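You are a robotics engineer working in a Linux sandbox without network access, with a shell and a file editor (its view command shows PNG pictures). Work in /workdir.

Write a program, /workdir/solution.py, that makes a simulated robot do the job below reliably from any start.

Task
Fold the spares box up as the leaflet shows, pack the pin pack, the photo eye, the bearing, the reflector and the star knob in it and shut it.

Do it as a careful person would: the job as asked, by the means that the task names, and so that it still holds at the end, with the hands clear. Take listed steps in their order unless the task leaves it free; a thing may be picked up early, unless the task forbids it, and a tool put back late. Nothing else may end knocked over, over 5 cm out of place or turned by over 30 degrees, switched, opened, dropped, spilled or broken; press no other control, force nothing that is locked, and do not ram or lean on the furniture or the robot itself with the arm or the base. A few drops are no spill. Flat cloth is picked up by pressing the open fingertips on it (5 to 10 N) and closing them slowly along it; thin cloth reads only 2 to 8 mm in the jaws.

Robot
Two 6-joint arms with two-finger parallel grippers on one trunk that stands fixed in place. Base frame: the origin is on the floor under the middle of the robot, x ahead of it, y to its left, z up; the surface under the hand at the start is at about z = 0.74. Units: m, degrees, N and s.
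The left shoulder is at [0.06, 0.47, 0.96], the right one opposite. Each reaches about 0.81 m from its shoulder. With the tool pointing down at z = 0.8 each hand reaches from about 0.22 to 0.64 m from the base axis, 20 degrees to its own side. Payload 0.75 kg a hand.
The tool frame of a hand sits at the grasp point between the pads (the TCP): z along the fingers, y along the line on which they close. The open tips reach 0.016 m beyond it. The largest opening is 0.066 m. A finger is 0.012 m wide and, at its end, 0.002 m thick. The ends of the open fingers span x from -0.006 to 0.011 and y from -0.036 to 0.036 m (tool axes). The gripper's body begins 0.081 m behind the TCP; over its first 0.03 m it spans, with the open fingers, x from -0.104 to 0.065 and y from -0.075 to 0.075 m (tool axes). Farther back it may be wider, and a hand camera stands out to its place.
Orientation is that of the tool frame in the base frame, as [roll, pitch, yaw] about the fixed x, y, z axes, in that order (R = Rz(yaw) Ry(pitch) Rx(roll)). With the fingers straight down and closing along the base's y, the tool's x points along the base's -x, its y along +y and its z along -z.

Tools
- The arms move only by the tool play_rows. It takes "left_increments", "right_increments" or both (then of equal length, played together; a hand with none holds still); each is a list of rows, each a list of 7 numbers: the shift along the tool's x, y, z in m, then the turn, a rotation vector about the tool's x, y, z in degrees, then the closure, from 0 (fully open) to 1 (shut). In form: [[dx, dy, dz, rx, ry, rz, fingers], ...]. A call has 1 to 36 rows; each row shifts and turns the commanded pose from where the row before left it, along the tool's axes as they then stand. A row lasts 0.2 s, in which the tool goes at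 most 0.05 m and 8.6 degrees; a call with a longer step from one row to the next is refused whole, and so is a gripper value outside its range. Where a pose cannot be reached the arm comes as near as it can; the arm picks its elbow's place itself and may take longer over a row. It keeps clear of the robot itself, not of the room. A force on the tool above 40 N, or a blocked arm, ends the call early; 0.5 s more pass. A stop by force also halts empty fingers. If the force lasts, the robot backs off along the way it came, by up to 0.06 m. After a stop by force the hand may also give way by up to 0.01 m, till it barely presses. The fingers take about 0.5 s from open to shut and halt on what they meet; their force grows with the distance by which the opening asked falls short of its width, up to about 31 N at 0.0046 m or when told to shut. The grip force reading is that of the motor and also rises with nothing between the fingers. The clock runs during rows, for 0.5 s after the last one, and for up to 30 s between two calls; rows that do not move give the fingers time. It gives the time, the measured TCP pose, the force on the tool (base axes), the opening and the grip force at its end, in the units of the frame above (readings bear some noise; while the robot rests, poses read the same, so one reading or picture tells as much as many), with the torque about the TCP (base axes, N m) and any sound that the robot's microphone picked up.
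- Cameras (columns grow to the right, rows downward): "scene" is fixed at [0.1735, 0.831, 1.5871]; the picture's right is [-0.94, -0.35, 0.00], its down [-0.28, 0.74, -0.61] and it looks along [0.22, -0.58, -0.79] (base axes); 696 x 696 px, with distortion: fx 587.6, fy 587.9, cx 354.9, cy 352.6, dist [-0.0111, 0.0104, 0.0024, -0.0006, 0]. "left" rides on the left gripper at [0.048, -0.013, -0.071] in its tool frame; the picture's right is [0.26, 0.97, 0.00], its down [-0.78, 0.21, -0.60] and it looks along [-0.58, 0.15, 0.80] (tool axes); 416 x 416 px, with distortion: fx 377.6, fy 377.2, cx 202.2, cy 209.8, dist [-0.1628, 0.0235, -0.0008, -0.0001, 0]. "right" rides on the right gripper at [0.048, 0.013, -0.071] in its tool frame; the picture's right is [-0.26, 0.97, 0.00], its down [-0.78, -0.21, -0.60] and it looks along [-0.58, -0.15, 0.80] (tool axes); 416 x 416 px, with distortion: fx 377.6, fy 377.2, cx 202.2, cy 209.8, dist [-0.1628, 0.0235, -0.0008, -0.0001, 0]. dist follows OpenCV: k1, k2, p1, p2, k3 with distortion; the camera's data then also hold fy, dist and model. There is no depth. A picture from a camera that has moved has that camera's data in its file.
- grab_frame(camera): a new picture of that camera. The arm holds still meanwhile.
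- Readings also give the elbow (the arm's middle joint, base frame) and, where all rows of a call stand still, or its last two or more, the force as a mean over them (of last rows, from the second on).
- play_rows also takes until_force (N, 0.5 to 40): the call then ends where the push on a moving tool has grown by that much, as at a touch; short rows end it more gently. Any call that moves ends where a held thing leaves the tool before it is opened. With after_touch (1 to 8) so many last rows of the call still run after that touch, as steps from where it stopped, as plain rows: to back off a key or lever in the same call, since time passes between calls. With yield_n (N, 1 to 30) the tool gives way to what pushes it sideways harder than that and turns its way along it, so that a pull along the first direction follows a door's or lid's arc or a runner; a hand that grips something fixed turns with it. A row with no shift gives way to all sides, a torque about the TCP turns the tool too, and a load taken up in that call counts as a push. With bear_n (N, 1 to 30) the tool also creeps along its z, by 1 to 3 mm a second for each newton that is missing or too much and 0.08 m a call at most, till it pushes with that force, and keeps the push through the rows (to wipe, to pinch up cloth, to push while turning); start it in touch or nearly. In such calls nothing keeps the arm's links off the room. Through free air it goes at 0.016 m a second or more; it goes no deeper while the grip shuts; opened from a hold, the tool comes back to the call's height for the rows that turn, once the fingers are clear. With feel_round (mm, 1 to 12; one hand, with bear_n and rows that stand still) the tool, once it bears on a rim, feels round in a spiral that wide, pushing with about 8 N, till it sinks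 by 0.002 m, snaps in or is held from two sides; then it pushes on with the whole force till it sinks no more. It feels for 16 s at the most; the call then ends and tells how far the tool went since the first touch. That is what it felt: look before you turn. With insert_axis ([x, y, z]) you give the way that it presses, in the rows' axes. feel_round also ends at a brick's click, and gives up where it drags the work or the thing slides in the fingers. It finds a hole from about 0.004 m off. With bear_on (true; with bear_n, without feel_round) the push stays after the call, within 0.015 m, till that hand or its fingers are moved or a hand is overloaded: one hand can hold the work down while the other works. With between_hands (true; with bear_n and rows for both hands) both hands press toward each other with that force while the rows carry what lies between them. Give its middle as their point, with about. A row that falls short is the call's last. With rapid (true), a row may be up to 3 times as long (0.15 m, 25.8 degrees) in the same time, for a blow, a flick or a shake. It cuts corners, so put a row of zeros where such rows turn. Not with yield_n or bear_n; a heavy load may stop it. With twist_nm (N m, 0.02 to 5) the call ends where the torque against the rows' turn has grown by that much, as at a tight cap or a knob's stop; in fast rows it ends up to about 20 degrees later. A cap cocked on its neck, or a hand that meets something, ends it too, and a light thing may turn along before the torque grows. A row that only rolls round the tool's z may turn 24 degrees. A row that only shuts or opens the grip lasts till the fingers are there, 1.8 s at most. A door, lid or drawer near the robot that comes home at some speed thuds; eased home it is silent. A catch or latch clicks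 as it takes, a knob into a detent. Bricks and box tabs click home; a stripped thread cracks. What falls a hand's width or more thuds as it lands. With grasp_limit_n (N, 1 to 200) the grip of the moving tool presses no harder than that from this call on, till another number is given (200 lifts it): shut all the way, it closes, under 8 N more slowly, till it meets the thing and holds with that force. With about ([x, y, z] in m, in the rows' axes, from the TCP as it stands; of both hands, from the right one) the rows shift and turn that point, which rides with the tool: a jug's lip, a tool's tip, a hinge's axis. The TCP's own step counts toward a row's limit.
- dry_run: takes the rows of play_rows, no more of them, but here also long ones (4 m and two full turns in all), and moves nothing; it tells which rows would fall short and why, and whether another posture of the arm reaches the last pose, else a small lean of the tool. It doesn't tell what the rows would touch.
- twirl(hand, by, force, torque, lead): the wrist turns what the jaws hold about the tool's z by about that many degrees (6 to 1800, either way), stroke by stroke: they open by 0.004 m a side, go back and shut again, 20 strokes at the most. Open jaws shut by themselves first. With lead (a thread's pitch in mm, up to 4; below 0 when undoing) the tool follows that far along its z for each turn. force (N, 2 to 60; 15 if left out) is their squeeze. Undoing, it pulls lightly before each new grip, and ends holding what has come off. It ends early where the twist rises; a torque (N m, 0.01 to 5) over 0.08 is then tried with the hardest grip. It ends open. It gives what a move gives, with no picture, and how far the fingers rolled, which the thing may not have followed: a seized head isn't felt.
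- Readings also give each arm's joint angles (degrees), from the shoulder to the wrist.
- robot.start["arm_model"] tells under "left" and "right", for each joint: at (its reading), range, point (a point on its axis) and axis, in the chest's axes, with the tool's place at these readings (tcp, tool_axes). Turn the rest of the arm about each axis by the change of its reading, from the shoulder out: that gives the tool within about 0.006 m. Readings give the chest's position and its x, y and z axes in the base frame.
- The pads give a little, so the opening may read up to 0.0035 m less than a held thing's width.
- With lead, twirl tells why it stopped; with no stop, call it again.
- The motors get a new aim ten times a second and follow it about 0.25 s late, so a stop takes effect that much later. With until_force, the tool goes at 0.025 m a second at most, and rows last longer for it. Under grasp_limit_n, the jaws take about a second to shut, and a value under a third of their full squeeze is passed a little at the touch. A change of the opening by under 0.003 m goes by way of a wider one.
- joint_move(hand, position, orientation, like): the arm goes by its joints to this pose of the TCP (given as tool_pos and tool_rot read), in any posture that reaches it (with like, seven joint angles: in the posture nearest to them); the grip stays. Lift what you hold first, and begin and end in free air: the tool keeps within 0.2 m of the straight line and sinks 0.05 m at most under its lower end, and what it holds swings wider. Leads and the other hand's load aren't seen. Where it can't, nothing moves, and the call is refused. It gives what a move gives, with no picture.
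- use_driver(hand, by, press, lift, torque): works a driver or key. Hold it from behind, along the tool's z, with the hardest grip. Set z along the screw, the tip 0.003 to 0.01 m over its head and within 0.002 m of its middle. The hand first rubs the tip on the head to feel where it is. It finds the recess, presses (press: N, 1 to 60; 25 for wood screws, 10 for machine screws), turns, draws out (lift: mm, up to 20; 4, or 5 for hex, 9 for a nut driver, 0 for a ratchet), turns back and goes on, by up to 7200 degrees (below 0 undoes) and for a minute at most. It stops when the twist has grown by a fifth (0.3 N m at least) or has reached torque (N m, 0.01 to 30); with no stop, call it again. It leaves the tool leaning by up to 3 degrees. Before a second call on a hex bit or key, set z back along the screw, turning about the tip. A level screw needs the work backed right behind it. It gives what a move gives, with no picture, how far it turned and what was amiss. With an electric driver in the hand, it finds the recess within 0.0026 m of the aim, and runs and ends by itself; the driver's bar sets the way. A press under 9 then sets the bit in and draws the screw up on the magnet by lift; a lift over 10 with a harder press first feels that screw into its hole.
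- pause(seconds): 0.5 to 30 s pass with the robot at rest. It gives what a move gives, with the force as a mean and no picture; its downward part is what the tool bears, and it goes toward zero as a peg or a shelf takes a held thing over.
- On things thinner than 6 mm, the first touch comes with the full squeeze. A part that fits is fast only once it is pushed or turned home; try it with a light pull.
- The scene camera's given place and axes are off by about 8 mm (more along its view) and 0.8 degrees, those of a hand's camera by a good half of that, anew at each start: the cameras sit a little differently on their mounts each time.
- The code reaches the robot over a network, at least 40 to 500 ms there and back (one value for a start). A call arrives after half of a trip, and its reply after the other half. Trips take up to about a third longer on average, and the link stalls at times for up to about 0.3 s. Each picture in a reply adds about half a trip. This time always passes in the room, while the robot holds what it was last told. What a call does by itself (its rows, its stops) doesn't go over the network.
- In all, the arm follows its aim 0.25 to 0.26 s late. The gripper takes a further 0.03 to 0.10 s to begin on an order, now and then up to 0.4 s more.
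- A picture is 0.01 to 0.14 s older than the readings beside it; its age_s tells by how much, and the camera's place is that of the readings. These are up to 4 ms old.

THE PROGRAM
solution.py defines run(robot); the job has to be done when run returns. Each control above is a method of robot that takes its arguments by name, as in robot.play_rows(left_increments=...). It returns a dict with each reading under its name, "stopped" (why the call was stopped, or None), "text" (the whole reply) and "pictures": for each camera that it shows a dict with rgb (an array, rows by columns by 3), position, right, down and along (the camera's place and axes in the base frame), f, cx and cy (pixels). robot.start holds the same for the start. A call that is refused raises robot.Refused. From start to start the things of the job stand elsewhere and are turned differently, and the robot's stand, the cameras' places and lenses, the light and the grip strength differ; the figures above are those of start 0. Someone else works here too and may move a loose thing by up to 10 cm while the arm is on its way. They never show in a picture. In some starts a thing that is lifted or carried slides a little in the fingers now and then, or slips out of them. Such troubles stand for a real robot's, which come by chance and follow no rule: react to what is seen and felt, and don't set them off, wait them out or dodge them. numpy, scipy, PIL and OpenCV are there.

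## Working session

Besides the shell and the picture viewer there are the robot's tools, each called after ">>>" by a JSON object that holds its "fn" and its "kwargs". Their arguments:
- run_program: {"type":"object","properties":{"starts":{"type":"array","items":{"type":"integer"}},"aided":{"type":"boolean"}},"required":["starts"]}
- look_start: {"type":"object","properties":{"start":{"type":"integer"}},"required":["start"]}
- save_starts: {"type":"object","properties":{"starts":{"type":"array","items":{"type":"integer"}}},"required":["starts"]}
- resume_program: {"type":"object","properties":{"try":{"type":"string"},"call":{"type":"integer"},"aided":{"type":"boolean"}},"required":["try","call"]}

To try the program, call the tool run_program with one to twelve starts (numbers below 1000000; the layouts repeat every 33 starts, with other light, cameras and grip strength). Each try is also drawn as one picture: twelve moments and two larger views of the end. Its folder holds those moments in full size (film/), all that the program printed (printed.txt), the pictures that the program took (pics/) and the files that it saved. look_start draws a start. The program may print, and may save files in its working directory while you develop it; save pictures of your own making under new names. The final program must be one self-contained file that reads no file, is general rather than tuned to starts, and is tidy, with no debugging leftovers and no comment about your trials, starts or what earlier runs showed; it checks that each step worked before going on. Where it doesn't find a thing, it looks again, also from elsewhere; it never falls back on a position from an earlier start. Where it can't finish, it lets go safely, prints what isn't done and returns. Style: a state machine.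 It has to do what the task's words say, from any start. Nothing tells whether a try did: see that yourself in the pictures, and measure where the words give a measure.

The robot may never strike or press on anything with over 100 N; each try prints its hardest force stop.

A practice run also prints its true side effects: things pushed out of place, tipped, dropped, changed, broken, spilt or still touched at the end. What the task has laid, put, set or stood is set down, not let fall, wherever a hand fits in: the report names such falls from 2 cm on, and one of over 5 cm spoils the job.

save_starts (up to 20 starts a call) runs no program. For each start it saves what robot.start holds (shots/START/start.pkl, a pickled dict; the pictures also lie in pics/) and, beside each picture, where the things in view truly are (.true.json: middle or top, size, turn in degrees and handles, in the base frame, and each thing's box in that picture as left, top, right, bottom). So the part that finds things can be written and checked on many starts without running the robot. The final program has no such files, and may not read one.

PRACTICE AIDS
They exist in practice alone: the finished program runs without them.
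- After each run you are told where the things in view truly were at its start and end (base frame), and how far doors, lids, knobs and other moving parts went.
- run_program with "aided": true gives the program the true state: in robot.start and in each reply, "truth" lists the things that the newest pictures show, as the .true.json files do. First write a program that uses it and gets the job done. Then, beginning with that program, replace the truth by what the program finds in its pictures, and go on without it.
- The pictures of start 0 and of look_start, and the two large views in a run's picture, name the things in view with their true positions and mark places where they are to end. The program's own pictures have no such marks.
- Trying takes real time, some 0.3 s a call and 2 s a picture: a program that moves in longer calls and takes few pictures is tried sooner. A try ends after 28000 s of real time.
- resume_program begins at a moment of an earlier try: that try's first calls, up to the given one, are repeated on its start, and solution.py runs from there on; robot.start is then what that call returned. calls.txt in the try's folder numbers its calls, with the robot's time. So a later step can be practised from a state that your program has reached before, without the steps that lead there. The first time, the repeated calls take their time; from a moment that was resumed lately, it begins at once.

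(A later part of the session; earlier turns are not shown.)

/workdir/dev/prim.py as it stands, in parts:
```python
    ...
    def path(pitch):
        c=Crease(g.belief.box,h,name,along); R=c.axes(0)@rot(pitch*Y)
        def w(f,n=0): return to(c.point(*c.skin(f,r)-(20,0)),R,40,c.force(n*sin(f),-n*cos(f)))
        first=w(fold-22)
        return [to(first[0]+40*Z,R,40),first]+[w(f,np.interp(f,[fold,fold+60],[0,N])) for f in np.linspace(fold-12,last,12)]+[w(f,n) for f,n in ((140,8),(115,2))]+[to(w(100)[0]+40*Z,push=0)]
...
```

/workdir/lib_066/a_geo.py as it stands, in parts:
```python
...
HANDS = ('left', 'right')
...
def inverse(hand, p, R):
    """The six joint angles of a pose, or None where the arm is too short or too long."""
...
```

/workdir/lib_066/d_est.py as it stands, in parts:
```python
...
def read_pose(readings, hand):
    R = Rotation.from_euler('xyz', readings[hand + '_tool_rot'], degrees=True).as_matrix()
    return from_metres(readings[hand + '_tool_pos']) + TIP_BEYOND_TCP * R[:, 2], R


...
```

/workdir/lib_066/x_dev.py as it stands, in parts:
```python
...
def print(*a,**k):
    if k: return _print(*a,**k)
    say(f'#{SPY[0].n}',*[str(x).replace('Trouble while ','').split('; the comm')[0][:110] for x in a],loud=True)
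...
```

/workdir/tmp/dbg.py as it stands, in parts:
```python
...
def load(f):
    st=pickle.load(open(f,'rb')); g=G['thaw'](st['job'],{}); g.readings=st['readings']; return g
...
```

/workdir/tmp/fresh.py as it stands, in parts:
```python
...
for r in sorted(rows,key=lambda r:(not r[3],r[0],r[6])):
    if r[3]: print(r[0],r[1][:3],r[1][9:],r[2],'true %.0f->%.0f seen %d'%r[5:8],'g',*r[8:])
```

```bash
cd /workdir && cat lib/g_find.py lib/c_see.py
```

```text
# ---------------------------------------------------------------- finding things on the table

class Raster:
    """A level grid of points: rows run along x and columns along y."""

    def __init__(self, low, high, step, z=0.0):
        self.low, self.step, self.z = np.array(low[:2], float), step, z
        x, y = np.meshgrid(*[np.arange(low[k], high[k] + step / 2, step) for k in (0, 1)], indexing='ij')
        self.points = np.stack([x, y, np.full_like(x, z)], -1)

    def of(self, view, image):
        """An image as it falls on the grid; 0 outside the picture."""
        uv = view.project(self.points)
        values = sample(image, uv)
        values[~view.inside(uv, 1)] = 0
        return values

    def shadow(self, view, solids):
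        """The cells that convex solids cover as the camera sees them."""
        mask = np.zeros(self.points.shape[:2], np.uint8)
        for solid in solids:
            cells = (view.at_height(view.project(solid), self.z)[:, :2] - self.low) / self.step
            cv2.fillConvexPoly(mask, cv2.convexHull(np.round(cells[:, ::-1] * 8).astype(np.int32)), 1, cv2.LINE_8, 3)
        return mask.astype(np.float32)


def around(p, radius, step, z=0.0):
    radius = step * np.ceil(radius / step)
    return Raster(p - radius, p + radius, step, z)


def peak_of(scores, raster):
    """The highest score, and its place to a fraction of a cell."""
    i, j = np.unravel_index(scores.argmax(), scores.shape)
    p = raster.points[i, j].copy()
    if 0 < i < scores.shape[0] - 1 and 0 < j < scores.shape[1] - 1:
        for axis, (a, b, c) in enumerate((scores[i - 1:i + 2, j], scores[i, j - 1:j + 2])):
            p[axis] += raster.step * (a - c) / min(2 * (a - 2 * b + c), -1e-9)
    return float(scores[i, j]), p * (1, 1, 0)


def search_box(view, box, yaws):
    """Where the box, folded as it is, covers most card and least else in a picture: the best boxes first."""
    area = Raster((-150, -600), (1000, 1000), 5)
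    tan, seen = area.of(view, view.tan), area.of(view, 1 - view.hidden)
    middle = (np.abs(area.points[..., 0] - 430) < 200) & (np.abs(area.points[..., 1] - 200) < 450) & (seen > 0.5)
    if middle.sum() < 100:
        return []
    limit = np.percentile(tan[middle], [8, 95]).mean()
    card = (np.clip((tan - limit) / 0.03, -1, 1) * seen - 0.05 * (1 - seen)).astype(np.float32)
    found = []
    for yaw in yaws:
        frames = Box(box.p, rot(yaw * Z), box.fold).frames()
        sheets = [np.c_[outline, np.zeros(len(outline))] @ frames[name][0].T + frames[name][1] for name, outline in SHEETS]
        shape = around(box.p, 340, 5).shadow(view, sheets)
        found.append((*peak_of(cv2.filter2D(card, -1, shape, borderType=cv2.BORDER_CONSTANT), area), yaw))
    peaks = [f for k, f in enumerate(found) if f[0] >= max(found[k - 1][0], found[(k + 1) % len(found)][0])]
    return [Box(p, rot(yaw * Z), box.fold) for _, p, yaw in sorted(peaks, key=lambda f: -f[0])]


class Table:
    """The table's near edge and right end, and the leaflet that stands on it, from a scene picture."""

    def __init__(self, view):
        area = Raster((130, -520), (900, 800), 2)
        colour = np.log(cv2.GaussianBlur(area.of(view, view.soft), (0, 0), 1.2) + 20)
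        seen = cv2.erode(area.of(view, 1 + 0 * view.hidden), disc(6)) > 0.5
        x, y = area.points[:, 0, 0], area.points[0, :, 1]
        span = (y > -200) & (y < 550)
        self.near = self.edge(colour[:, span], seen[:, span], x, 320, 295)
        span = (x > self.near + 20) & (x < 650)
        self.right = self.edge(colour[span].swapaxes(0, 1), seen[span].T, y, -170, -210)
        light = colour.min(2)
        middle = np.ix_((x > 330) & (x < 520), (y > -200) & (y < 550))
        smooth = cv2.connectedComponents((cv2.morphologyEx(light, cv2.MORPH_GRADIENT, disc(2)) < 0.06).astype(np.uint8))[1]
        bare = np.isin(smooth, 1 + np.flatnonzero(np.bincount(smooth[middle].ravel())[1:] > 1000))
        white = (light > np.median(light[middle]) + 0.2) & ~bare & (x[:, None] > 470) & (y > self.right)
        _, labels, stats, _ = cv2.connectedComponentsWithStats(cv2.morphologyEx(white.astype(np.uint8), cv2.MORPH_OPEN, disc(3)))
        sheet = np.isin(labels, 1 + np.flatnonzero(stats[1:, cv2.CC_STAT_AREA] > 1200))
        sheet = cv2.morphologyEx(sheet.astype(np.uint8), cv2.MORPH_CLOSE, disc(30)) > 0
        self.front = np.array([(x[sheet[:, j].argmax()], y[j], 0) for j in range(0, len(y), 8) if sheet[:, j].any()]).reshape(-1, 3)
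        self.leaflet = np.concatenate([self.front + vec(0.3 * z, 0, z) for z in range(0, 330, 25)]
                                      + [self.front + vec(back, 0, 20) for back in range(25, 200, 25)])

    @staticmethod
    def edge(colour, seen, along, start, otherwise):
        """Going down the first axis from a start, the first line that runs right across."""
        change = np.ma.masked_array(colour[4:] - colour[:-4], np.repeat(~seen[2:-2, :, None], 3, 2))
        strength = np.linalg.norm(np.ma.median(change, axis=1).filled(0), axis=1) * (seen[2:-2].mean(1) > 0.2)
        lines = [at for k, at in enumerate(along[2:-2]) if at < start and strength[k] > 0.06
                 and strength[k] >= strength[max(0, k - 3):k + 4].max()]
        if lines:
            return max(lines)
        return min(otherwise, along[seen.mean(1) > 0.3].min() + 20)

    def margin(self, points):
        """How far points lie inside the table's edges."""
        return np.minimum(points[..., 0] - self.near, points[..., 1] - self.right)


# ---------------------------------------------------------------- pictures

def sample(image, uv):
    uv = np.asarray(uv, np.float32)
    flat = uv.reshape(len(uv), -1, 2)
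    return cv2.remap(image, flat[..., 0], flat[..., 1], cv2.INTER_LINEAR, borderMode=cv2.BORDER_REPLICATE).reshape(
        uv.shape[:-1] + image.shape[2:])


def disc(radius):
    return cv2.getStructuringElement(cv2.MORPH_ELLIPSE, (2 * radius + 1,) * 2)


class View:
    """A picture freed of distortion, with its camera's place p and axes R (columns: right, down, along)."""

    def __init__(self, camera, picture):
        self.camera = camera
        self.focal = vec(picture['f'], picture.get('fy', picture['f']))
        self.centre = vec(picture['cx'], picture['cy'])
        K = np.array([[self.focal[0], 0, self.centre[0]], [0, self.focal[1], self.centre[1]], [0, 0, 1]])
        self.rgb = cv2.undistort(np.ascontiguousarray(picture['rgb']), K, np.array(picture.get('dist', [0] * 5), float))
        self.size = len(self.rgb)
        u, _, vt = np.linalg.svd(np.array([picture['right'], picture['down'], picture['along']]).T)
        self.p, self.R = from_metres(picture['position']), u @ vt
        self.soft = cv2.GaussianBlur(self.rgb.astype(np.float32), (0, 0), 0.7)
        red, blue = self.soft[..., 0], self.soft[..., 2]
        self.tan = (red - blue) / (red + blue + 120)
        self.shade = -0.15 * np.log(red + 10)
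        dark = ((self.soft.max(2) < 75) & (self.tan < 0.08)).astype(np.uint8)
        thick = 2 if camera == 'scene' else 5
        self.hidden = cv2.dilate(cv2.morphologyEx(dark, cv2.MORPH_OPEN, disc(thick)), disc(thick)).astype(np.float32)
        self.arms = np.zeros_like(self.hidden)

    def project(self, points):
        local = (np.asarray(points) - self.p) @ self.R
        return local[..., :2] / np.maximum(local[..., 2:], 1) * self.focal + self.centre

    def rays(self, uv):
        plane = (np.asarray(uv, float) - self.centre) / self.focal
        return np.concatenate([plane, np.ones_like(plane[..., :1])], -1) @ self.R.T

    def at_height(self, uv, z):
        rays = self.rays(uv)
        return self.p + rays * ((z - self.p[2]) / rays[..., 2:])

    def inside(self, uv, margin=0):
        return np.all((uv > margin) & (uv < self.size - 1 - margin), -1)


# ---------------------------------------------------------------- fitting the box to pictures

TABS = [[(s * 32, -178.5), (s * 61.5, -178.5), (s * 64, -175), (s * 30, -175)][::s] for s in (1, -1)]
SLOTS = [[(s * 29, -75.3), (s * 29, -71.3), (s * 64.7, -71.3), (s * 64.7, -75.3)][::s] for s in (1, -1)]
SHEETS = [(name, PANELS[name][3]) for name in NAMES] + [('inner', tab) for tab in TABS]


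def sides_of(outline):
    """Starting corners, directions, lengths and outward normals of an anticlockwise outline."""
    corners = np.array(outline, float)
    along = np.roll(corners, -1, 0) - corners
    length = np.linalg.norm(along, axis=1)
    along /= length[:, None]
    return corners, along, length, along[:, ::-1] * (1, -1)


def within(outline, xy, margin=0.0):
    corners, _, _, out = sides_of(outline)
    return np.all(xy @ out.T - (corners * out).sum(1) < margin, -1)


def rim_points(spacing=3.0):
    """Points along all panel borders in the flat blank: panel, place, outward normal and whether it is a cut edge."""
    rows = []
    for name, outline in SHEETS + [('base', slot) for slot in SLOTS]:
        for corner, along, length, out in zip(*sides_of(outline)):
            count = int((length - 2) / spacing + 1)
            for t in (np.arange(count) + 0.5) / count * (length - 2) + 1:
                rows.append((NAMES.index(name), *(corner + t * along), *out))
    rows = np.array(rows)
    beyond = rows[:, 1:3] + 0.5 * rows[:, 3:5]
    joined = np.any([within(outline, beyond) for _, outline in SHEETS], 0)
    cut = ~joined | np.any([within(slot[::-1], beyond) for slot in SLOTS], 0)
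    return rows[:, 0].astype(int), np.c_[rows[:, 1:3], 0 * cut], np.c_[rows[:, 3:5], 0 * cut], cut


RIM_PANEL, RIM_POINT, RIM_OUT, RIM_CUT = rim_points()
CARRIES = np.array([[crease in carried_by(name) for crease in CREASES] for name in NAMES])


def card_depth(frames, view, uv):
    """How far along each pixel's ray the first card face lies, and that face's panel (-1 for none)."""
    rays = view.rays(uv)
    depth, panel = np.full(len(uv), np.inf), np.full(len(uv), -1)
    for name, outline in SHEETS:
        R, t = frames[name]
        eye, way = (view.p - t) @ R, rays @ R
        reach = (np.sign(eye[2]) * CARD / 2 - eye[2]) / (way[:, 2] + 1e-9)
        xy = eye[:2] + way[:, :2] * reach[:, None]
        hit = (reach > 0) & (reach < depth) & within(outline, xy, 0.01)
        if name == 'base':
            hit &= ~np.any([within(slot[::-1], xy) for slot in SLOTS], 0)
        depth[hit], panel[hit] = reach[hit], NAMES.index(name)
    return depth, panel


Rim = namedtuple('Rim', 'points uv across panel shaded')


def visible_rim(box, view):
    """The border points that this view should show: place, pixel, outward pixel normal and panel.

    Most are where tan card ends. At the shaded ones a steep, dark panel ends before level, bright card.
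    """
    frames = box.frames()
    turns, shifts = (np.array([frames[name][k] for name in NAMES]) for k in (0, 1))
    R, t = turns[RIM_PANEL], shifts[RIM_PANEL]
    middle, out, normal = t + np.einsum('nij,nj->ni', R, RIM_POINT), np.einsum('nij,nj->ni', R, RIM_OUT), R[:, :, 2]
    face = normal * np.sign(((view.p - middle) * normal).sum(1))[:, None]
    points = middle + face * CARD / 2
    uv = view.project(points)
    depth = (points - view.p) @ view.R[:, 2]
    along = view.project(points + np.cross(normal, out)) - uv
    across = along[:, ::-1] * (1, -1) / (np.linalg.norm(along, axis=1)[:, None] + 1e-9)
    spread = ((view.project(points + out) - uv) * across).sum(1)
    across *= np.sign(spread)[:, None]
    edge_width = ((view.project(points - face * CARD) - uv) * across).sum(1)
    keep = view.inside(uv, 3) & (depth > 30) & (np.abs(spread) > 0.08)
    points, uv, across, panel, depth, face, edge_width, cut = (
        values[keep] for values in (points, uv, across, RIM_PANEL, depth, face, edge_width, RIM_CUT))
    seen = (card_depth(frames, view, uv - 0.5 * across)[1] == panel) & (card_depth(frames, view, uv - 2.5 * across)[1] >= 0)
    behind, backdrop = card_depth(frames, view, uv + (1.5 + np.maximum(edge_width, 0))[:, None] * across)
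    clear = np.isinf(behind) & np.isinf(card_depth(frames, view, uv + 0.5 * across)[0])
    shaded = (backdrop >= 0) & (behind > depth + 6) & (face[:, 2] < 0.4) & (np.abs(turns[backdrop, 2, 2]) > 0.8)
    points[shaded & (edge_width > 0)] -= CARD * face[shaded & (edge_width > 0)]
    keep = seen & (clear | shaded | (cut & (edge_width > 1.5) & (behind > depth + 1.5)))
    return Rim(points[keep], view.project(points[keep]), across[keep], panel[keep], shaded[keep])


def find_borders(view, rim, reach):
    """For each expected border the offset at which the card really ends; also whether it was found or is hidden."""
    uv, reach = rim.uv, np.broadcast_to(reach, len(rim.uv))[:, None]
    steps = np.arange(-np.ceil(reach.max()) - 1.5, reach.max() + 1.6, 0.5)
    line = uv[:, None] + steps[:, None] * rim.across[:, None]
    level = np.where(rim.shaded[:, None], sample(view.shade, line), sample(view.tan, line))
    drop = level[:, :-4] - level[:, 4:]
    steps, line = steps[2:-2], line[:, 2:-2]
    peak = (drop[:, 1:-1] >= drop[:, :-2]) & (drop[:, 1:-1] > drop[:, 2:]) & (drop[:, 1:-1] > 0.035)
    peak &= (sample(view.hidden, line[:, 1:-1]) < 0.5) & view.inside(line[:, 1:-1], 2) & (np.abs(steps[1:-1]) <= reach)
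    score = peak * np.minimum(drop[:, 1:-1], 0.1) * np.exp(-(steps[1:-1] / reach) ** 2 * 2)
    best = score.argmax(1) + 1
    a, b, c = (drop[np.arange(len(uv)), best + k] for k in (-1, 0, 1))
    offset = steps[best] + 0.25 * (a - c) / np.minimum(a - 2 * b + c, -1e-6)
    return offset, score.max(1) > 0, sample(view.hidden, uv) > 0.5


def pixel_slopes(view, points, across):
    """Pixels along each normal for one millimetre of each point's shift."""
    local = (points - view.p) @ view.R
    weighted = across * view.focal
    return np.c_[weighted, -(weighted * local[:, :2]).sum(1) / local[:, 2]] / local[:, 2:] @ view.R.T


def rigid_columns(slopes, points, pivot):
    return np.c_[slopes, np.radians(np.cross(points - pivot, slopes))]


def box_cloud(box):
    """Points along all the borders of the box's panels and across the lid."""
    frames = box.frames()
    R, t = (np.array([frames[name][k] for name in NAMES])[RIM_PANEL[::4]] for k in (0, 1))
    lid = np.array(list(product(range(-60, 61, 20), range(140, 261, 20), [0]))) @ frames['lid'][0].T + frames['lid'][1]
    return np.r_[t + np.einsum('nij,nj->ni', R, RIM_POINT[::4]), lid]


def hull_of(points):
    return cv2.convexHull(points[:, :2].astype(np.float32))[:, 0].astype(float)


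def outside(hull, points):
    """How far points lie outside an anticlockwise convex outline, seen from above."""
    corners, _, _, out = sides_of(hull)
    return (points[..., :2] @ out.T - (corners * out).sum(1)).max(-1)
```

```bash
cd /workdir && python tmp/fresh.py | grep -E '^(inner|flap)'; sed -i 's/^    if r\[3\]: print/    if r[3]!=bool(os.environ.get("N")): print/' tmp/fresh.py; N=1 python tmp/fresh.py 066 | cut -c1-110
```

```text
flap 066 49 400 true 0->0 seen 0 g 6 [(60.5, 16), (50.7, 0), (50.3, 0)] 20 [-8. -0.  0.]
flap 066 25 436 true 0->0 seen 0 g 4 [(60.4, 15), (50.9, 0), (50.8, 0)] 18 [-8. -0. -0.]
flap 066 38 417 true 0->1 seen -1 g 6 [(61.8, 15), (50.4, 0), (50.4, 0)] 20 [-6.  1. -0.]
flap 066 32 521 true 1->7 seen 6 g 6 [(61.2, 14), (50.9, 0), (50.6, 0)] 21 [-8. -1. -1.]
flap 065 10 378 true 0->9 seen 10 g 5 [(59.5, 15), (54.2, 5), (54.2, 5)] 16 [-8. -0. -2.]
flap 063 6 541 true 1->10 seen 9 g 4 [(58.8, 15), (54.0, 5), (54.0, 5)] 10 [-6. -3.  0.]
flap 064 3 338 true 0->10 seen 9 g 3 [(63.5, 16), (55.9, 12), (55.4, 12)] 20 [-8.  0. -1.]
flap 066 49 419 true 0->10 seen 8 g 4 [(61.2, 15), (59.3, 14), (56.2, 12)] 19 [-5.  1. -0.]
flap 066 30 590 true 1->10 seen 8 g 5 [(61.2, 16), (55.3, 10), (55.3, 10)] 16 [-6. -1. -1.]
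flap 066 48 479 true 1->10 seen 9 g 3 [(63.2, 16), (55.4, 11), (55.4, 10)] 20 [-6.  2.  0.]
flap 066 38 436 true 1->10 seen 7 g 4 [(62.8, 16), (55.6, 12), (55.6, 12)] 18 [-8. -1.  0.]
flap 066 25 453 true 0->10 seen 9 g 2 [(63.0, 15), (55.9, 10), (55.8, 10)] 16 [-7. -1.  0.]
flap 066 33 442 true 0->11 seen 9 g 4 [(61.6, 15), (56.8, 11), (56.6, 11)] 20 [-8. -1. -1.]
flap 066 34 464 true 0->11 seen 11 g 3 [(62.5, 16), (58.6, 14), (58.5, 13)] 20 [-8. -2. -1.]
flap 063 4 501 true 1->11 seen 9 g 3 [(62.4, 15), (60.2, 14), (60.0, 13)] 19 [-9. -1. -1.]
inner 066 30 325 true -0->-1 seen 10 g 5 [(57.8, 12), (52.7, 5), (52.5, 5)] 16 [6. 1. 0.]
inner 066 26 252 true -0->-1 seen 10 g 4 [(57.0, 15), (52.4, 3), (52.4, 3)] 18 [ 4. -0.  2.]
inner 066 26 233 true -0->-0 seen 2 g 5 [(56.4, 10), (48.6, 0), (48.3, 0)] 15 [ 7. -1.  1.]
inner 066 48 281 true -0->-0 seen 1 g 5 [(62.8, 15), (50.0, 0), (50.2, 0)] 19 [ 7. -0. -0.]
inner 066 32 298 true -0->-0 seen 1 g 6 [(60.7, 15), (48.2, 0), (48.0, 0)] 17 [7. 0. 1.]
inner 063 4 266 true 1->-0 seen 1 g 6 [(50.9, 1), (48.4, 0), (48.2, 0)] 15 [ 6. -1.  1.]
inner 066 32 318 true -0->3 seen 3 g 3 [(64.3, 16), (48.0, 0), (47.8, 0)] 18 [ 8. -1.  1.]
inner 062 28 227 true -0->3 seen 12 g 7 [(60.5, 16), (53.0, 5), (52.7, 5)] 19 [7. 0. 2.]
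inner 066 29 322 true -0->5 seen 7 g 5 [(60.0, 16), (48.4, 0), (48.4, 0)] 18 [8. 0. 0.]
inner 062 23 159 true -0->7 seen 7 g 6 [(64.8, 14), (46.4, 0), (46.2, 0)] 20 [ 8. -0.  2.]
inner 066 33 269 true -0->10 seen 11 g 5 [(60.3, 14), (53.1, 5), (53.1, 6)] 20 [ 8.  0. -0.]
inner 062 21 202 true -0->11 seen 13 g 5 [(61.1, 16), (52.4, 4), (52.4, 4)] 17 [ 8. -1.  1.]
inner 066 49 238 true -0->11 seen 13 g 5 [(60.1, 16), (53.0, 4), (53.0, 4)] 19 [7. 0. 1.]
inner 066 48 300 true -0->11 seen 13 g 5 [(59.6, 11), (52.5, 5), (52.3, 5)] 17 [ 7. -0.  1.]
inner 066 34 300 true -0->11 seen 12 g 3 [(61.5, 14), (53.5, 7), (53.4, 7)] 17 [ 5.  1. -0.]
inner 065 10 204 true -0->12 seen 12 g 5 [(61.2, 15), (53.0, 5), (53.0, 5)] 18 [ 7. -0.  0.]
inner 062 7 216 true -0->12 seen 11 g 3 [(62.3, 14), (52.7, 6), (52.7, 5)] 17 [ 8. -2.  0.]
inner 064 3 204 true -0->12 seen 13 g 2 [(62.1, 16), (52.9, 6), (52.9, 6)] 19 [ 6. -1. -2.]
inner 063 2 373 true 1->12 seen 15 g 4 [(61.2, 16), (52.9, 4), (52.8, 5)] 19 [10. -1.  0.]
inner 066 25 266 true -0->12 seen 13 g 6 [(62.6, 14), (52.1, 6), (51.8, 6)] 20 [8. 0. 0.]
inner 062 27 209 true -0->13 seen 12 g 5 [(61.4, 16), (53.0, 4), (53.0, 5)] 19 [ 5. -0.  0.]
inner 063 4 286 true -0->13 seen 14 g 5 [(61.1, 14), (53.6, 5), (53.4, 4)] 17 [ 7. -1.  1.]
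inner 062 9 184 true -0->13 seen 13 g 4 [(61.4, 15), (52.0, 6), (51.7, 6)] 20 [ 6. -0.  1.]
inner 066 17 245 true -0->13 seen 13 g 5 [(61.5, 15), (53.8, 7), (53.6, 6)] 20 [5. 0. 0.]
inner 066 38 232 true -0->14 seen 14 g 5 [(62.0, 14), (53.2, 8), (53.2, 7)] 20 [ 8. -0.  0.]
inner 066 32 332 true 3->14 seen 14 g 6 [(62.4, 14), (51.8, 5), (51.6, 4)] 18 [ 8. -0.  1.]
inner 063 6 335 true 1->14 seen 13 g 6 [(60.3, 16), (53.1, 5), (52.8, 6)] 21 [ 8. -1.  1.]
inner 062 0 209 true -0->15 seen 12 g 5 [(61.5, 14), (51.7, 5), (51.5, 5)] 16 [7. 0. 0.]
flap 066 38 451 true 10->45 seen 42 g 0 [(62.8, 9), (44.8, 8)] 18 [-7.  0. -1.]
flap 066 33 459 true 11->46 seen 43 g 0 [(61.9, 9), (42.8, 3)] 16 [-6. -1.  0.]
flap 066 32 540 true 7->48 seen 45 g 0 [(62.4, 9), (45.8, 8)] 21 [-6.  2. -0.]
flap 066 49 434 true 10->50 seen 47 g 0 [(62.0, 9), (38.2, 0)] 17 [-6. -2.  0.]
flap 066 25 466 true 10->51 seen 48 g 0 [(61.9, 10), (41.8, 1)] 16 [-5. -1. -0.]
flap 066 30 608 true 10->51 seen 49 g 0 [(62.2, 9), (39.0, 0)] 16 [-6. -2. -0.]
flap 066 34 480 true 11->52 seen 49 g 0 [(62.8, 10), (36.2, 0)] 19 [-6.  0. -1.]
flap 066 48 495 true 10->53 seen 51 g 0 [(62.2, 9), (34.2, 0)] 26 [-8.  3. -1.]
inner 066 29 342 true 5->27 seen 29 g 0 [(62.0, 9), (50.0, 8)] 17 [6. 2. 1.]
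side+ 066 25 35 true 9->22 seen 22 g 0 [(62.2, 9), (45.1, 3)] 24 [ 0. 10. -0.]
side+ 066 48 71 true 8->22 seen 22 g 0 [(61.5, 9), (39.7, 13)] 19 [0. 6. 0.]
side+ 066 34 108 true 6->23 seen 24 g 0 [(60.3, 10), (46.5, 4)] 21 [-5.  4.  0.]
side+ 066 32 166 true 9->28 seen 27 g 0 [(61.9, 9), (44.6, 6)] 20 [ 1.  8. -0.]
side+ 066 30 38 true 10->29 seen 28 g 0 [(62.5, 10), (46.7, 6)] 19 [-0.  6. -1.]
side+ 066 26 69 true 10->29 seen 27 g 0 [(62.4, 10), (47.3, 6)] 18 [ 1.  4. -0.]
side+ 066 29 190 true 11->30 seen 28 g 1 [(58.0, 9), (44.8, 6)] 19 [0. 5. 0.]
side+ 066 49 105 true 12->30 seen 28 g 0 [(60.5, 10), (44.1, 7)] 21 [-3.  5. -0.]
side+ 066 38 110 true 10->31 seen 29 g 0 [(61.8, 9), (46.8, 7)] 22 [3. 9. 0.]
side+ 066 17 110 true 10->32 seen 30 g 0 [(63.4, 9), (47.5, 7)] 23 [ 1. 10. -0.]
side+ 066 20 81 true 11->33 seen 32 g 1 [(61.6, 9), (50.9, 9)] 11 [-2. -5.  1.]
side+ 066 33 71 true 9->34 seen 32 g 0 [(60.5, 9), (50.8, 9)] 20 [ 2. -9. -1.]
side+ 066 34 119 true 23->36 seen 35 g 0 [(59.3, 10), (38.2, 7)] 18 [-4.  4. -0.]
side+ 066 48 100 true 24->42 seen 40 g 0 [(58.4, 10), (38.9, 8)] 23 [2. 7. 0.]
side+ 066 49 116 true 30->56 seen 53 g 0 [(55.4, 7), (32.4, 0)] 21 [-2.  8. -0.]
side+ 066 26 80 true 29->56 seen 53 g 0 [(58.1, 6), (32.1, 0)] 20 [ 1.  6. -1.]
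side+ 066 32 177 true 28->57 seen 54 g 0 [(59.0, 7), (32.6, 0)] 18 [ 1.  7. -0.]
side+ 066 30 49 true 29->57 seen 54 g 0 [(55.3, 6), (31.5, 0)] 20 [ 0.  6. -1.]
side+ 066 17 122 true 32->59 seen 56 g 0 [(58.4, 10), (29.6, 0)] 21 [ 1.  7. -0.]
side+ 066 25 63 true 31->59 seen 56 g 0 [(58.2, 6), (30.8, 0)] 18 [-0.  6. -1.]
side+ 066 29 201 true 30->60 seen 57 g 0 [(60.8, 9), (30.8, 0)] 20 [1. 7. 0.]
side+ 066 38 120 true 31->60 seen 57 g 0 [(60.8, 10), (30.4, 0)] 20 [2. 7. 0.]
side- 066 34 48 true 5->26 seen 26 g 0 [(61.5, 10), (49.8, 9)] 22 [ 8. -4.  2.]
side- 066 48 167 true 12->29 seen 28 g 0 [(60.7, 10), (48.9, 8)] 24 [ 2. -6.  2.]
side- 066 49 36 true 6->30 seen 30 g 0 [(62.0, 10), (51.1, 8)] 18 [ 2. -5. -0.]
side- 066 29 81 true 10->30 seen 30 g 0 [(65.0, 9), (51.6, 9)] 19 [-1. -6.  0.]
side- 066 17 52 true 6->31 seen 30 g 0 [(60.9, 9), (51.9, 9)] 20 [-2. -4.  1.]
side- 066 32 63 true 9->31 seen 30 g 0 [(60.0, 9), (50.6, 8)] 22 [-2. -7. -0.]
side- 066 25 133 true 6->31 seen 31 g 0 [(62.2, 9), (52.4, 10)] 24 [  2. -10.   2.]
side- 066 26 134 true 9->32 seen 31 g 0 [(59.7, 10), (49.7, 8)] 25 [ 3. -8.  2.]
side- 066 20 130 true 9->33 seen 32 g 0 [(61.2, 10), (46.4, 9)] 18 [ 3.  7. -0.]
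side- 066 30 169 true 10->33 seen 31 g 0 [(62.0, 9), (50.8, 8)] 16 [ 0. -6. -0.]
side- 066 33 117 true 10->33 seen 31 g 0 [(61.4, 10), (44.9, 7)] 19 [0. 6. 0.]
side- 066 38 63 true 12->34 seen 34 g 0 [(60.8, 10), (50.6, 8)] 24 [ 0. -8.  0.]
side- 066 34 59 true 26->51 seen 50 g 0 [(58.5, 10), (39.7, 9)] 21 [ 7. -4.  1.]
side- 066 48 178 true 29->55 seen 52 g 0 [(52.7, 6), (31.5, 0)] 21 [ 1. -8.  0.]
side- 066 32 74 true 31->55 seen 53 g 0 [(54.0, 6), (29.3, 0)] 10 [-2. -6. -0.]
side- 066 49 46 true 30->57 seen 55 g 0 [(55.8, 6), (30.0, 0)] 18 [ 5. -5. -0.]
side- 066 17 63 true 31->58 seen 56 g 0 [(58.0, 9), (29.8, 0)] 19 [-2. -5. -0.]
side- 066 29 91 true 30->60 seen 58 g 0 [(56.4, 5), (29.2, 0)] 22 [-1. -7.  1.]
wing+ 066 26 511 true 8->6 seen 18 g 2 [(60.5, 10), (30.5, 0)] 20 [ 0.  4. -0.]
wing+ 066 48 448 true 9->32 seen 32 g 0 [(60.9, 9), (39.9, 7)] 19 [ 0.  4. -0.]
wing+ 066 25 405 true 6->36 seen 37 g 0 [(63.1, 9), (43.4, 7)] 18 [2. 8. 1.]
wing+ 066 49 370 true 10->38 seen 38 g 0 [(60.8, 9), (41.7, 7)] 20 [0. 4. 2.]
wing+ 066 32 491 true 8->38 seen 39 g 0 [(61.7, 9), (45.1, 8)] 21 [ 2.  8. -0.]
wing+ 066 38 387 true 10->39 seen 39 g 0 [(60.4, 9), (42.0, 8)] 19 [2. 6. 0.]
wing+ 066 30 559 true 10->39 seen 39 g 0 [(61.7, 9), (43.0, 7)] 19 [1. 7. 0.]
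wing+ 066 34 434 true 7->40 seen 39 g 0 [(65.3, 9), (45.2, 9)] 22 [ 0.  6. -1.]
wing+ 066 33 421 true 11->60 seen 56 g 0 [(65.5, 10), (34.3, 0)] 24 [ 2.  8. -1.]
wing+ 066 26 540 true 13->62 seen 59 g 0 [(64.8, 9), (29.4, 0)] 24 [ 1.  9. -0.]
wing- 066 30 424 true 0->0 seen 11 g 0 [(64.5, 9), (36.2, 0)] 20 [ 4. -5.  1.]
wing- 066 30 448 true 0->0 seen 11 g 0 [(62.0, 9), (36.2, 0)] 21 [ 2. -8.  0.]
wing- 066 30 473 true 1->0 seen 12 g 0 [(64.8, 10), (41.8, 0)] 18 [ 2. -5.  0.]
wing- 066 26 334 true 1->0 seen 16 g 0 [(61.6, 9), (35.9, 0)] 20 [ 2. -7.  1.]
wing- 066 26 383 true 0->0 seen 16 g 0 [(60.2, 9), (33.2, 0)] 23 [  2. -10.   2.]
wing- 066 32 418 true 0->0 seen 4 g 0 [(61.9, 9), (36.0, 0)] 20 [ 1. -8. -0.]
wing- 066 30 498 true 0->1 seen 13 g 0 [(63.8, 8), (36.5, 0)] 17 [ 1. -7. -1.]
wing- 066 26 410 true 0->1 seen 17 g 0 [(61.3, 10), (33.2, 0)] 17 [ 0. -8.  1.]
wing- 066 26 358 true 0->2 seen 16 g 0 [(60.2, 9), (35.9, 0)] 20 [ 1. -6.  1.]
wing- 066 26 435 true 0->2 seen 17 g 0 [(61.3, 10), (33.2, 0)] 26 [ 3. -8. -0.]
wing- 066 49 323 true 3->37 seen 36 g 0 [(61.2, 10), (47.6, 9)] 18 [ 1. -6. -1.]
wing- 066 32 443 true 2->37 seen 37 g 0 [(62.9, 9), (48.7, 8)] 20 [ 2. -6.  2.]
wing- 066 48 398 true 3->39 seen 38 g 0 [(63.8, 10), (48.3, 10)] 15 [-1. -8. -0.]
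wing- 066 38 338 true 5->39 seen 38 g 0 [(63.2, 10), (48.0, 8)] 17 [ 1. -6. -0.]
wing- 066 33 372 true 10->41 seen 40 g 0 [(60.0, 10), (44.9, 9)] 26 [ 2. -8.  1.]
wing- 066 34 387 true 10->46 seen 45 g 0 [(61.8, 10), (43.6, 6)] 22 [  0. -10.   1.]
wing- 066 26 463 true 11->46 seen 45 g 0 [(58.6, 9), (43.7, 8)] 20 [ 1. -9. -1.]
wing- 066 25 356 true 10->49 seen 47 g 0 [(61.7, 9), (45.0, 8)] 17 [ 1. -6. -1.]
wing- 066 30 523 true 10->50 seen 49 g 0 [(61.2, 9), (43.2, 1)] 23 [ 2. -7.  1.]
```

```bash
cd /workdir && cat > tmp/q2.py <<'E'
exec(open('/workdir/tmp/lg.py').read())
for d in sorted(glob.glob('/workdir/runs/06[2-9]*')+glob.glob('/workdir/runs/07*')):
    run=os.path.basename(d)
    if len(sys.argv)>1 and not any(a in run for a in sys.argv[1:]): continue
    try: calls=pickle.load(open(d+'/calls.pkl','rb'))
    except Exception: continue
    out={}
    for c in calls:
        for h in HANDS:
            if h+'_increments' not in c['kw']: continue
            q=inverse(h,*c['cmd'][h][:2]); qr=inverse(h,*read_pose(c['r'],h))
            if q is not None and qr is not None and max(q[1],qr[1])>64:
                k=(h[0],c['who'][1],c['who'][2]); 
                if q[1]>out.get(k,(0,))[0]: out[k]=(round(q[1],1),round(qr[1],1),round(qr[0]),c['n'])
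    if out: print(run,out)
E
python tmp/q2.py; cat tmp/fall; ls tmp/*.py | head -60
```

```text
062_start9 {('r', 'take', 'g'): (np.float64(68.9), np.float64(69.4), 33, 244), ('r', 'withdraw', 'clear_hands'): (np.float64(68.0), np.float64(68.9), 32, 237)}
063_start11 {('r', 'take', 'g'): (np.float64(63.7), np.float64(64.1), 52, 184)}
063_start15 {('r', 'take', 'g'): (np.float64(67.0), np.float64(66.4), 44, 235)}
063_start18 {('r', 'take', 'g'): (np.float64(67.0), np.float64(68.3), 38, 240), ('r', 'withdraw', 'clear_hands'): (np.float64(65.7), np.float64(64.1), 38, 232)}
063_start2 {('r', 'take', 'g'): (np.float64(66.7), np.float64(66.4), 39, 209)}
063_start8 {('l', 'take', 'g'): (np.float64(65.8), np.float64(66.3), 32, 287)}
064_start3 {('l', 'set_down', 'stow'): (np.float64(64.9), np.float64(64.8), 51, 474)}
065_start10 {('r', 'turn_ear', 'g'): (np.float64(65.5), np.float64(65.0), 42, 189)}
066_start17 {('r', 'take', 'g'): (np.float64(68.0), np.float64(68.4), 55, 181)}
066_start20 {('r', 'take', 'g'): (np.float64(69.7), np.float64(67.6), 43, 192), ('r', 'withdraw', 'clear_hands'): (np.float64(69.7), np.float64(67.7), 43, 208)}
066_start29 {('r', 'stroke', 'work'): (np.float64(67.7), np.float64(67.4), 55, 348), ('r', 'unpin', 'work'): (np.float64(67.3), np.float64(67.3), 55, 350)}
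066_start30 {('r', 'take', 'g'): (np.float64(69.9), np.float64(67.1), 53, 225), ('r', 'withdraw', 'clear_hands'): (np.float64(69.1), np.float64(67.4), 52, 218)}
066_start33 {('r', 'take', 'g'): (np.float64(65.2), np.float64(65.7), 39, 152), ('l', 'set_down', 'stow'): (np.float64(64.5), np.float64(64.6), 49, 552)}
066_start34 {('r', 'take', 'g'): (np.float64(67.9), np.float64(68.5), 48, 204), ('r', 'travel', 'clear_hands'): (np.float64(64.8), np.float64(65.5), 49, 209), ('r', 'set_down', 'clear_hands'): (np.float64(67.8), np.float64(67.7), 48, 211), ('l', 'take', 'g'): (np.float64(65.6), np.float64(66.5), 34, 224)}
066_start49 {('r', 'take', 'g'): (np.float64(64.1), np.float64(64.0), 32, 163)}
#!/bin/bash
cd /workdir; L=${@:-$(seq 0 32)}; echo $L | tr ' ' '\n' | OMP_NUM_THREADS=1 OPENBLAS_NUM_THREADS=1 xargs -P2 -n3 python tmp/fake.py 2>&1 | sort -n | cut -c1-260
tmp/calls.py
tmp/crops.py
tmp/d1.py
tmp/dbg.py
tmp/fake.py
tmp/folds.py
tmp/fresh.py
tmp/geo.py
tmp/h1.py
tmp/h2.py
tmp/h3.py
tmp/h4.py
tmp/h5.py
tmp/h6.py
tmp/id.py
tmp/id2.py
tmp/id3.py
tmp/id4.py
tmp/lay.py
tmp/ld.py
tmp/lg.py
tmp/mont.py
tmp/ov.py
tmp/pc.py
tmp/plan.py
tmp/q2.py
tmp/rect.py
tmp/relook.py
tmp/show.py
tmp/sides.py
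tmp/stops.py
tmp/survey.py
tmp/t2.py
tmp/t3.py
tmp/t4.py
tmp/t_base.py
tmp/t_course.py
tmp/t_ear.py
tmp/t_ear2.py
tmp/t_find.py
tmp/t_find2.py
tmp/t_parts.py
tmp/t_spot.py
tmp/t_tab.py
tmp/templ.py
tmp/top.py
```

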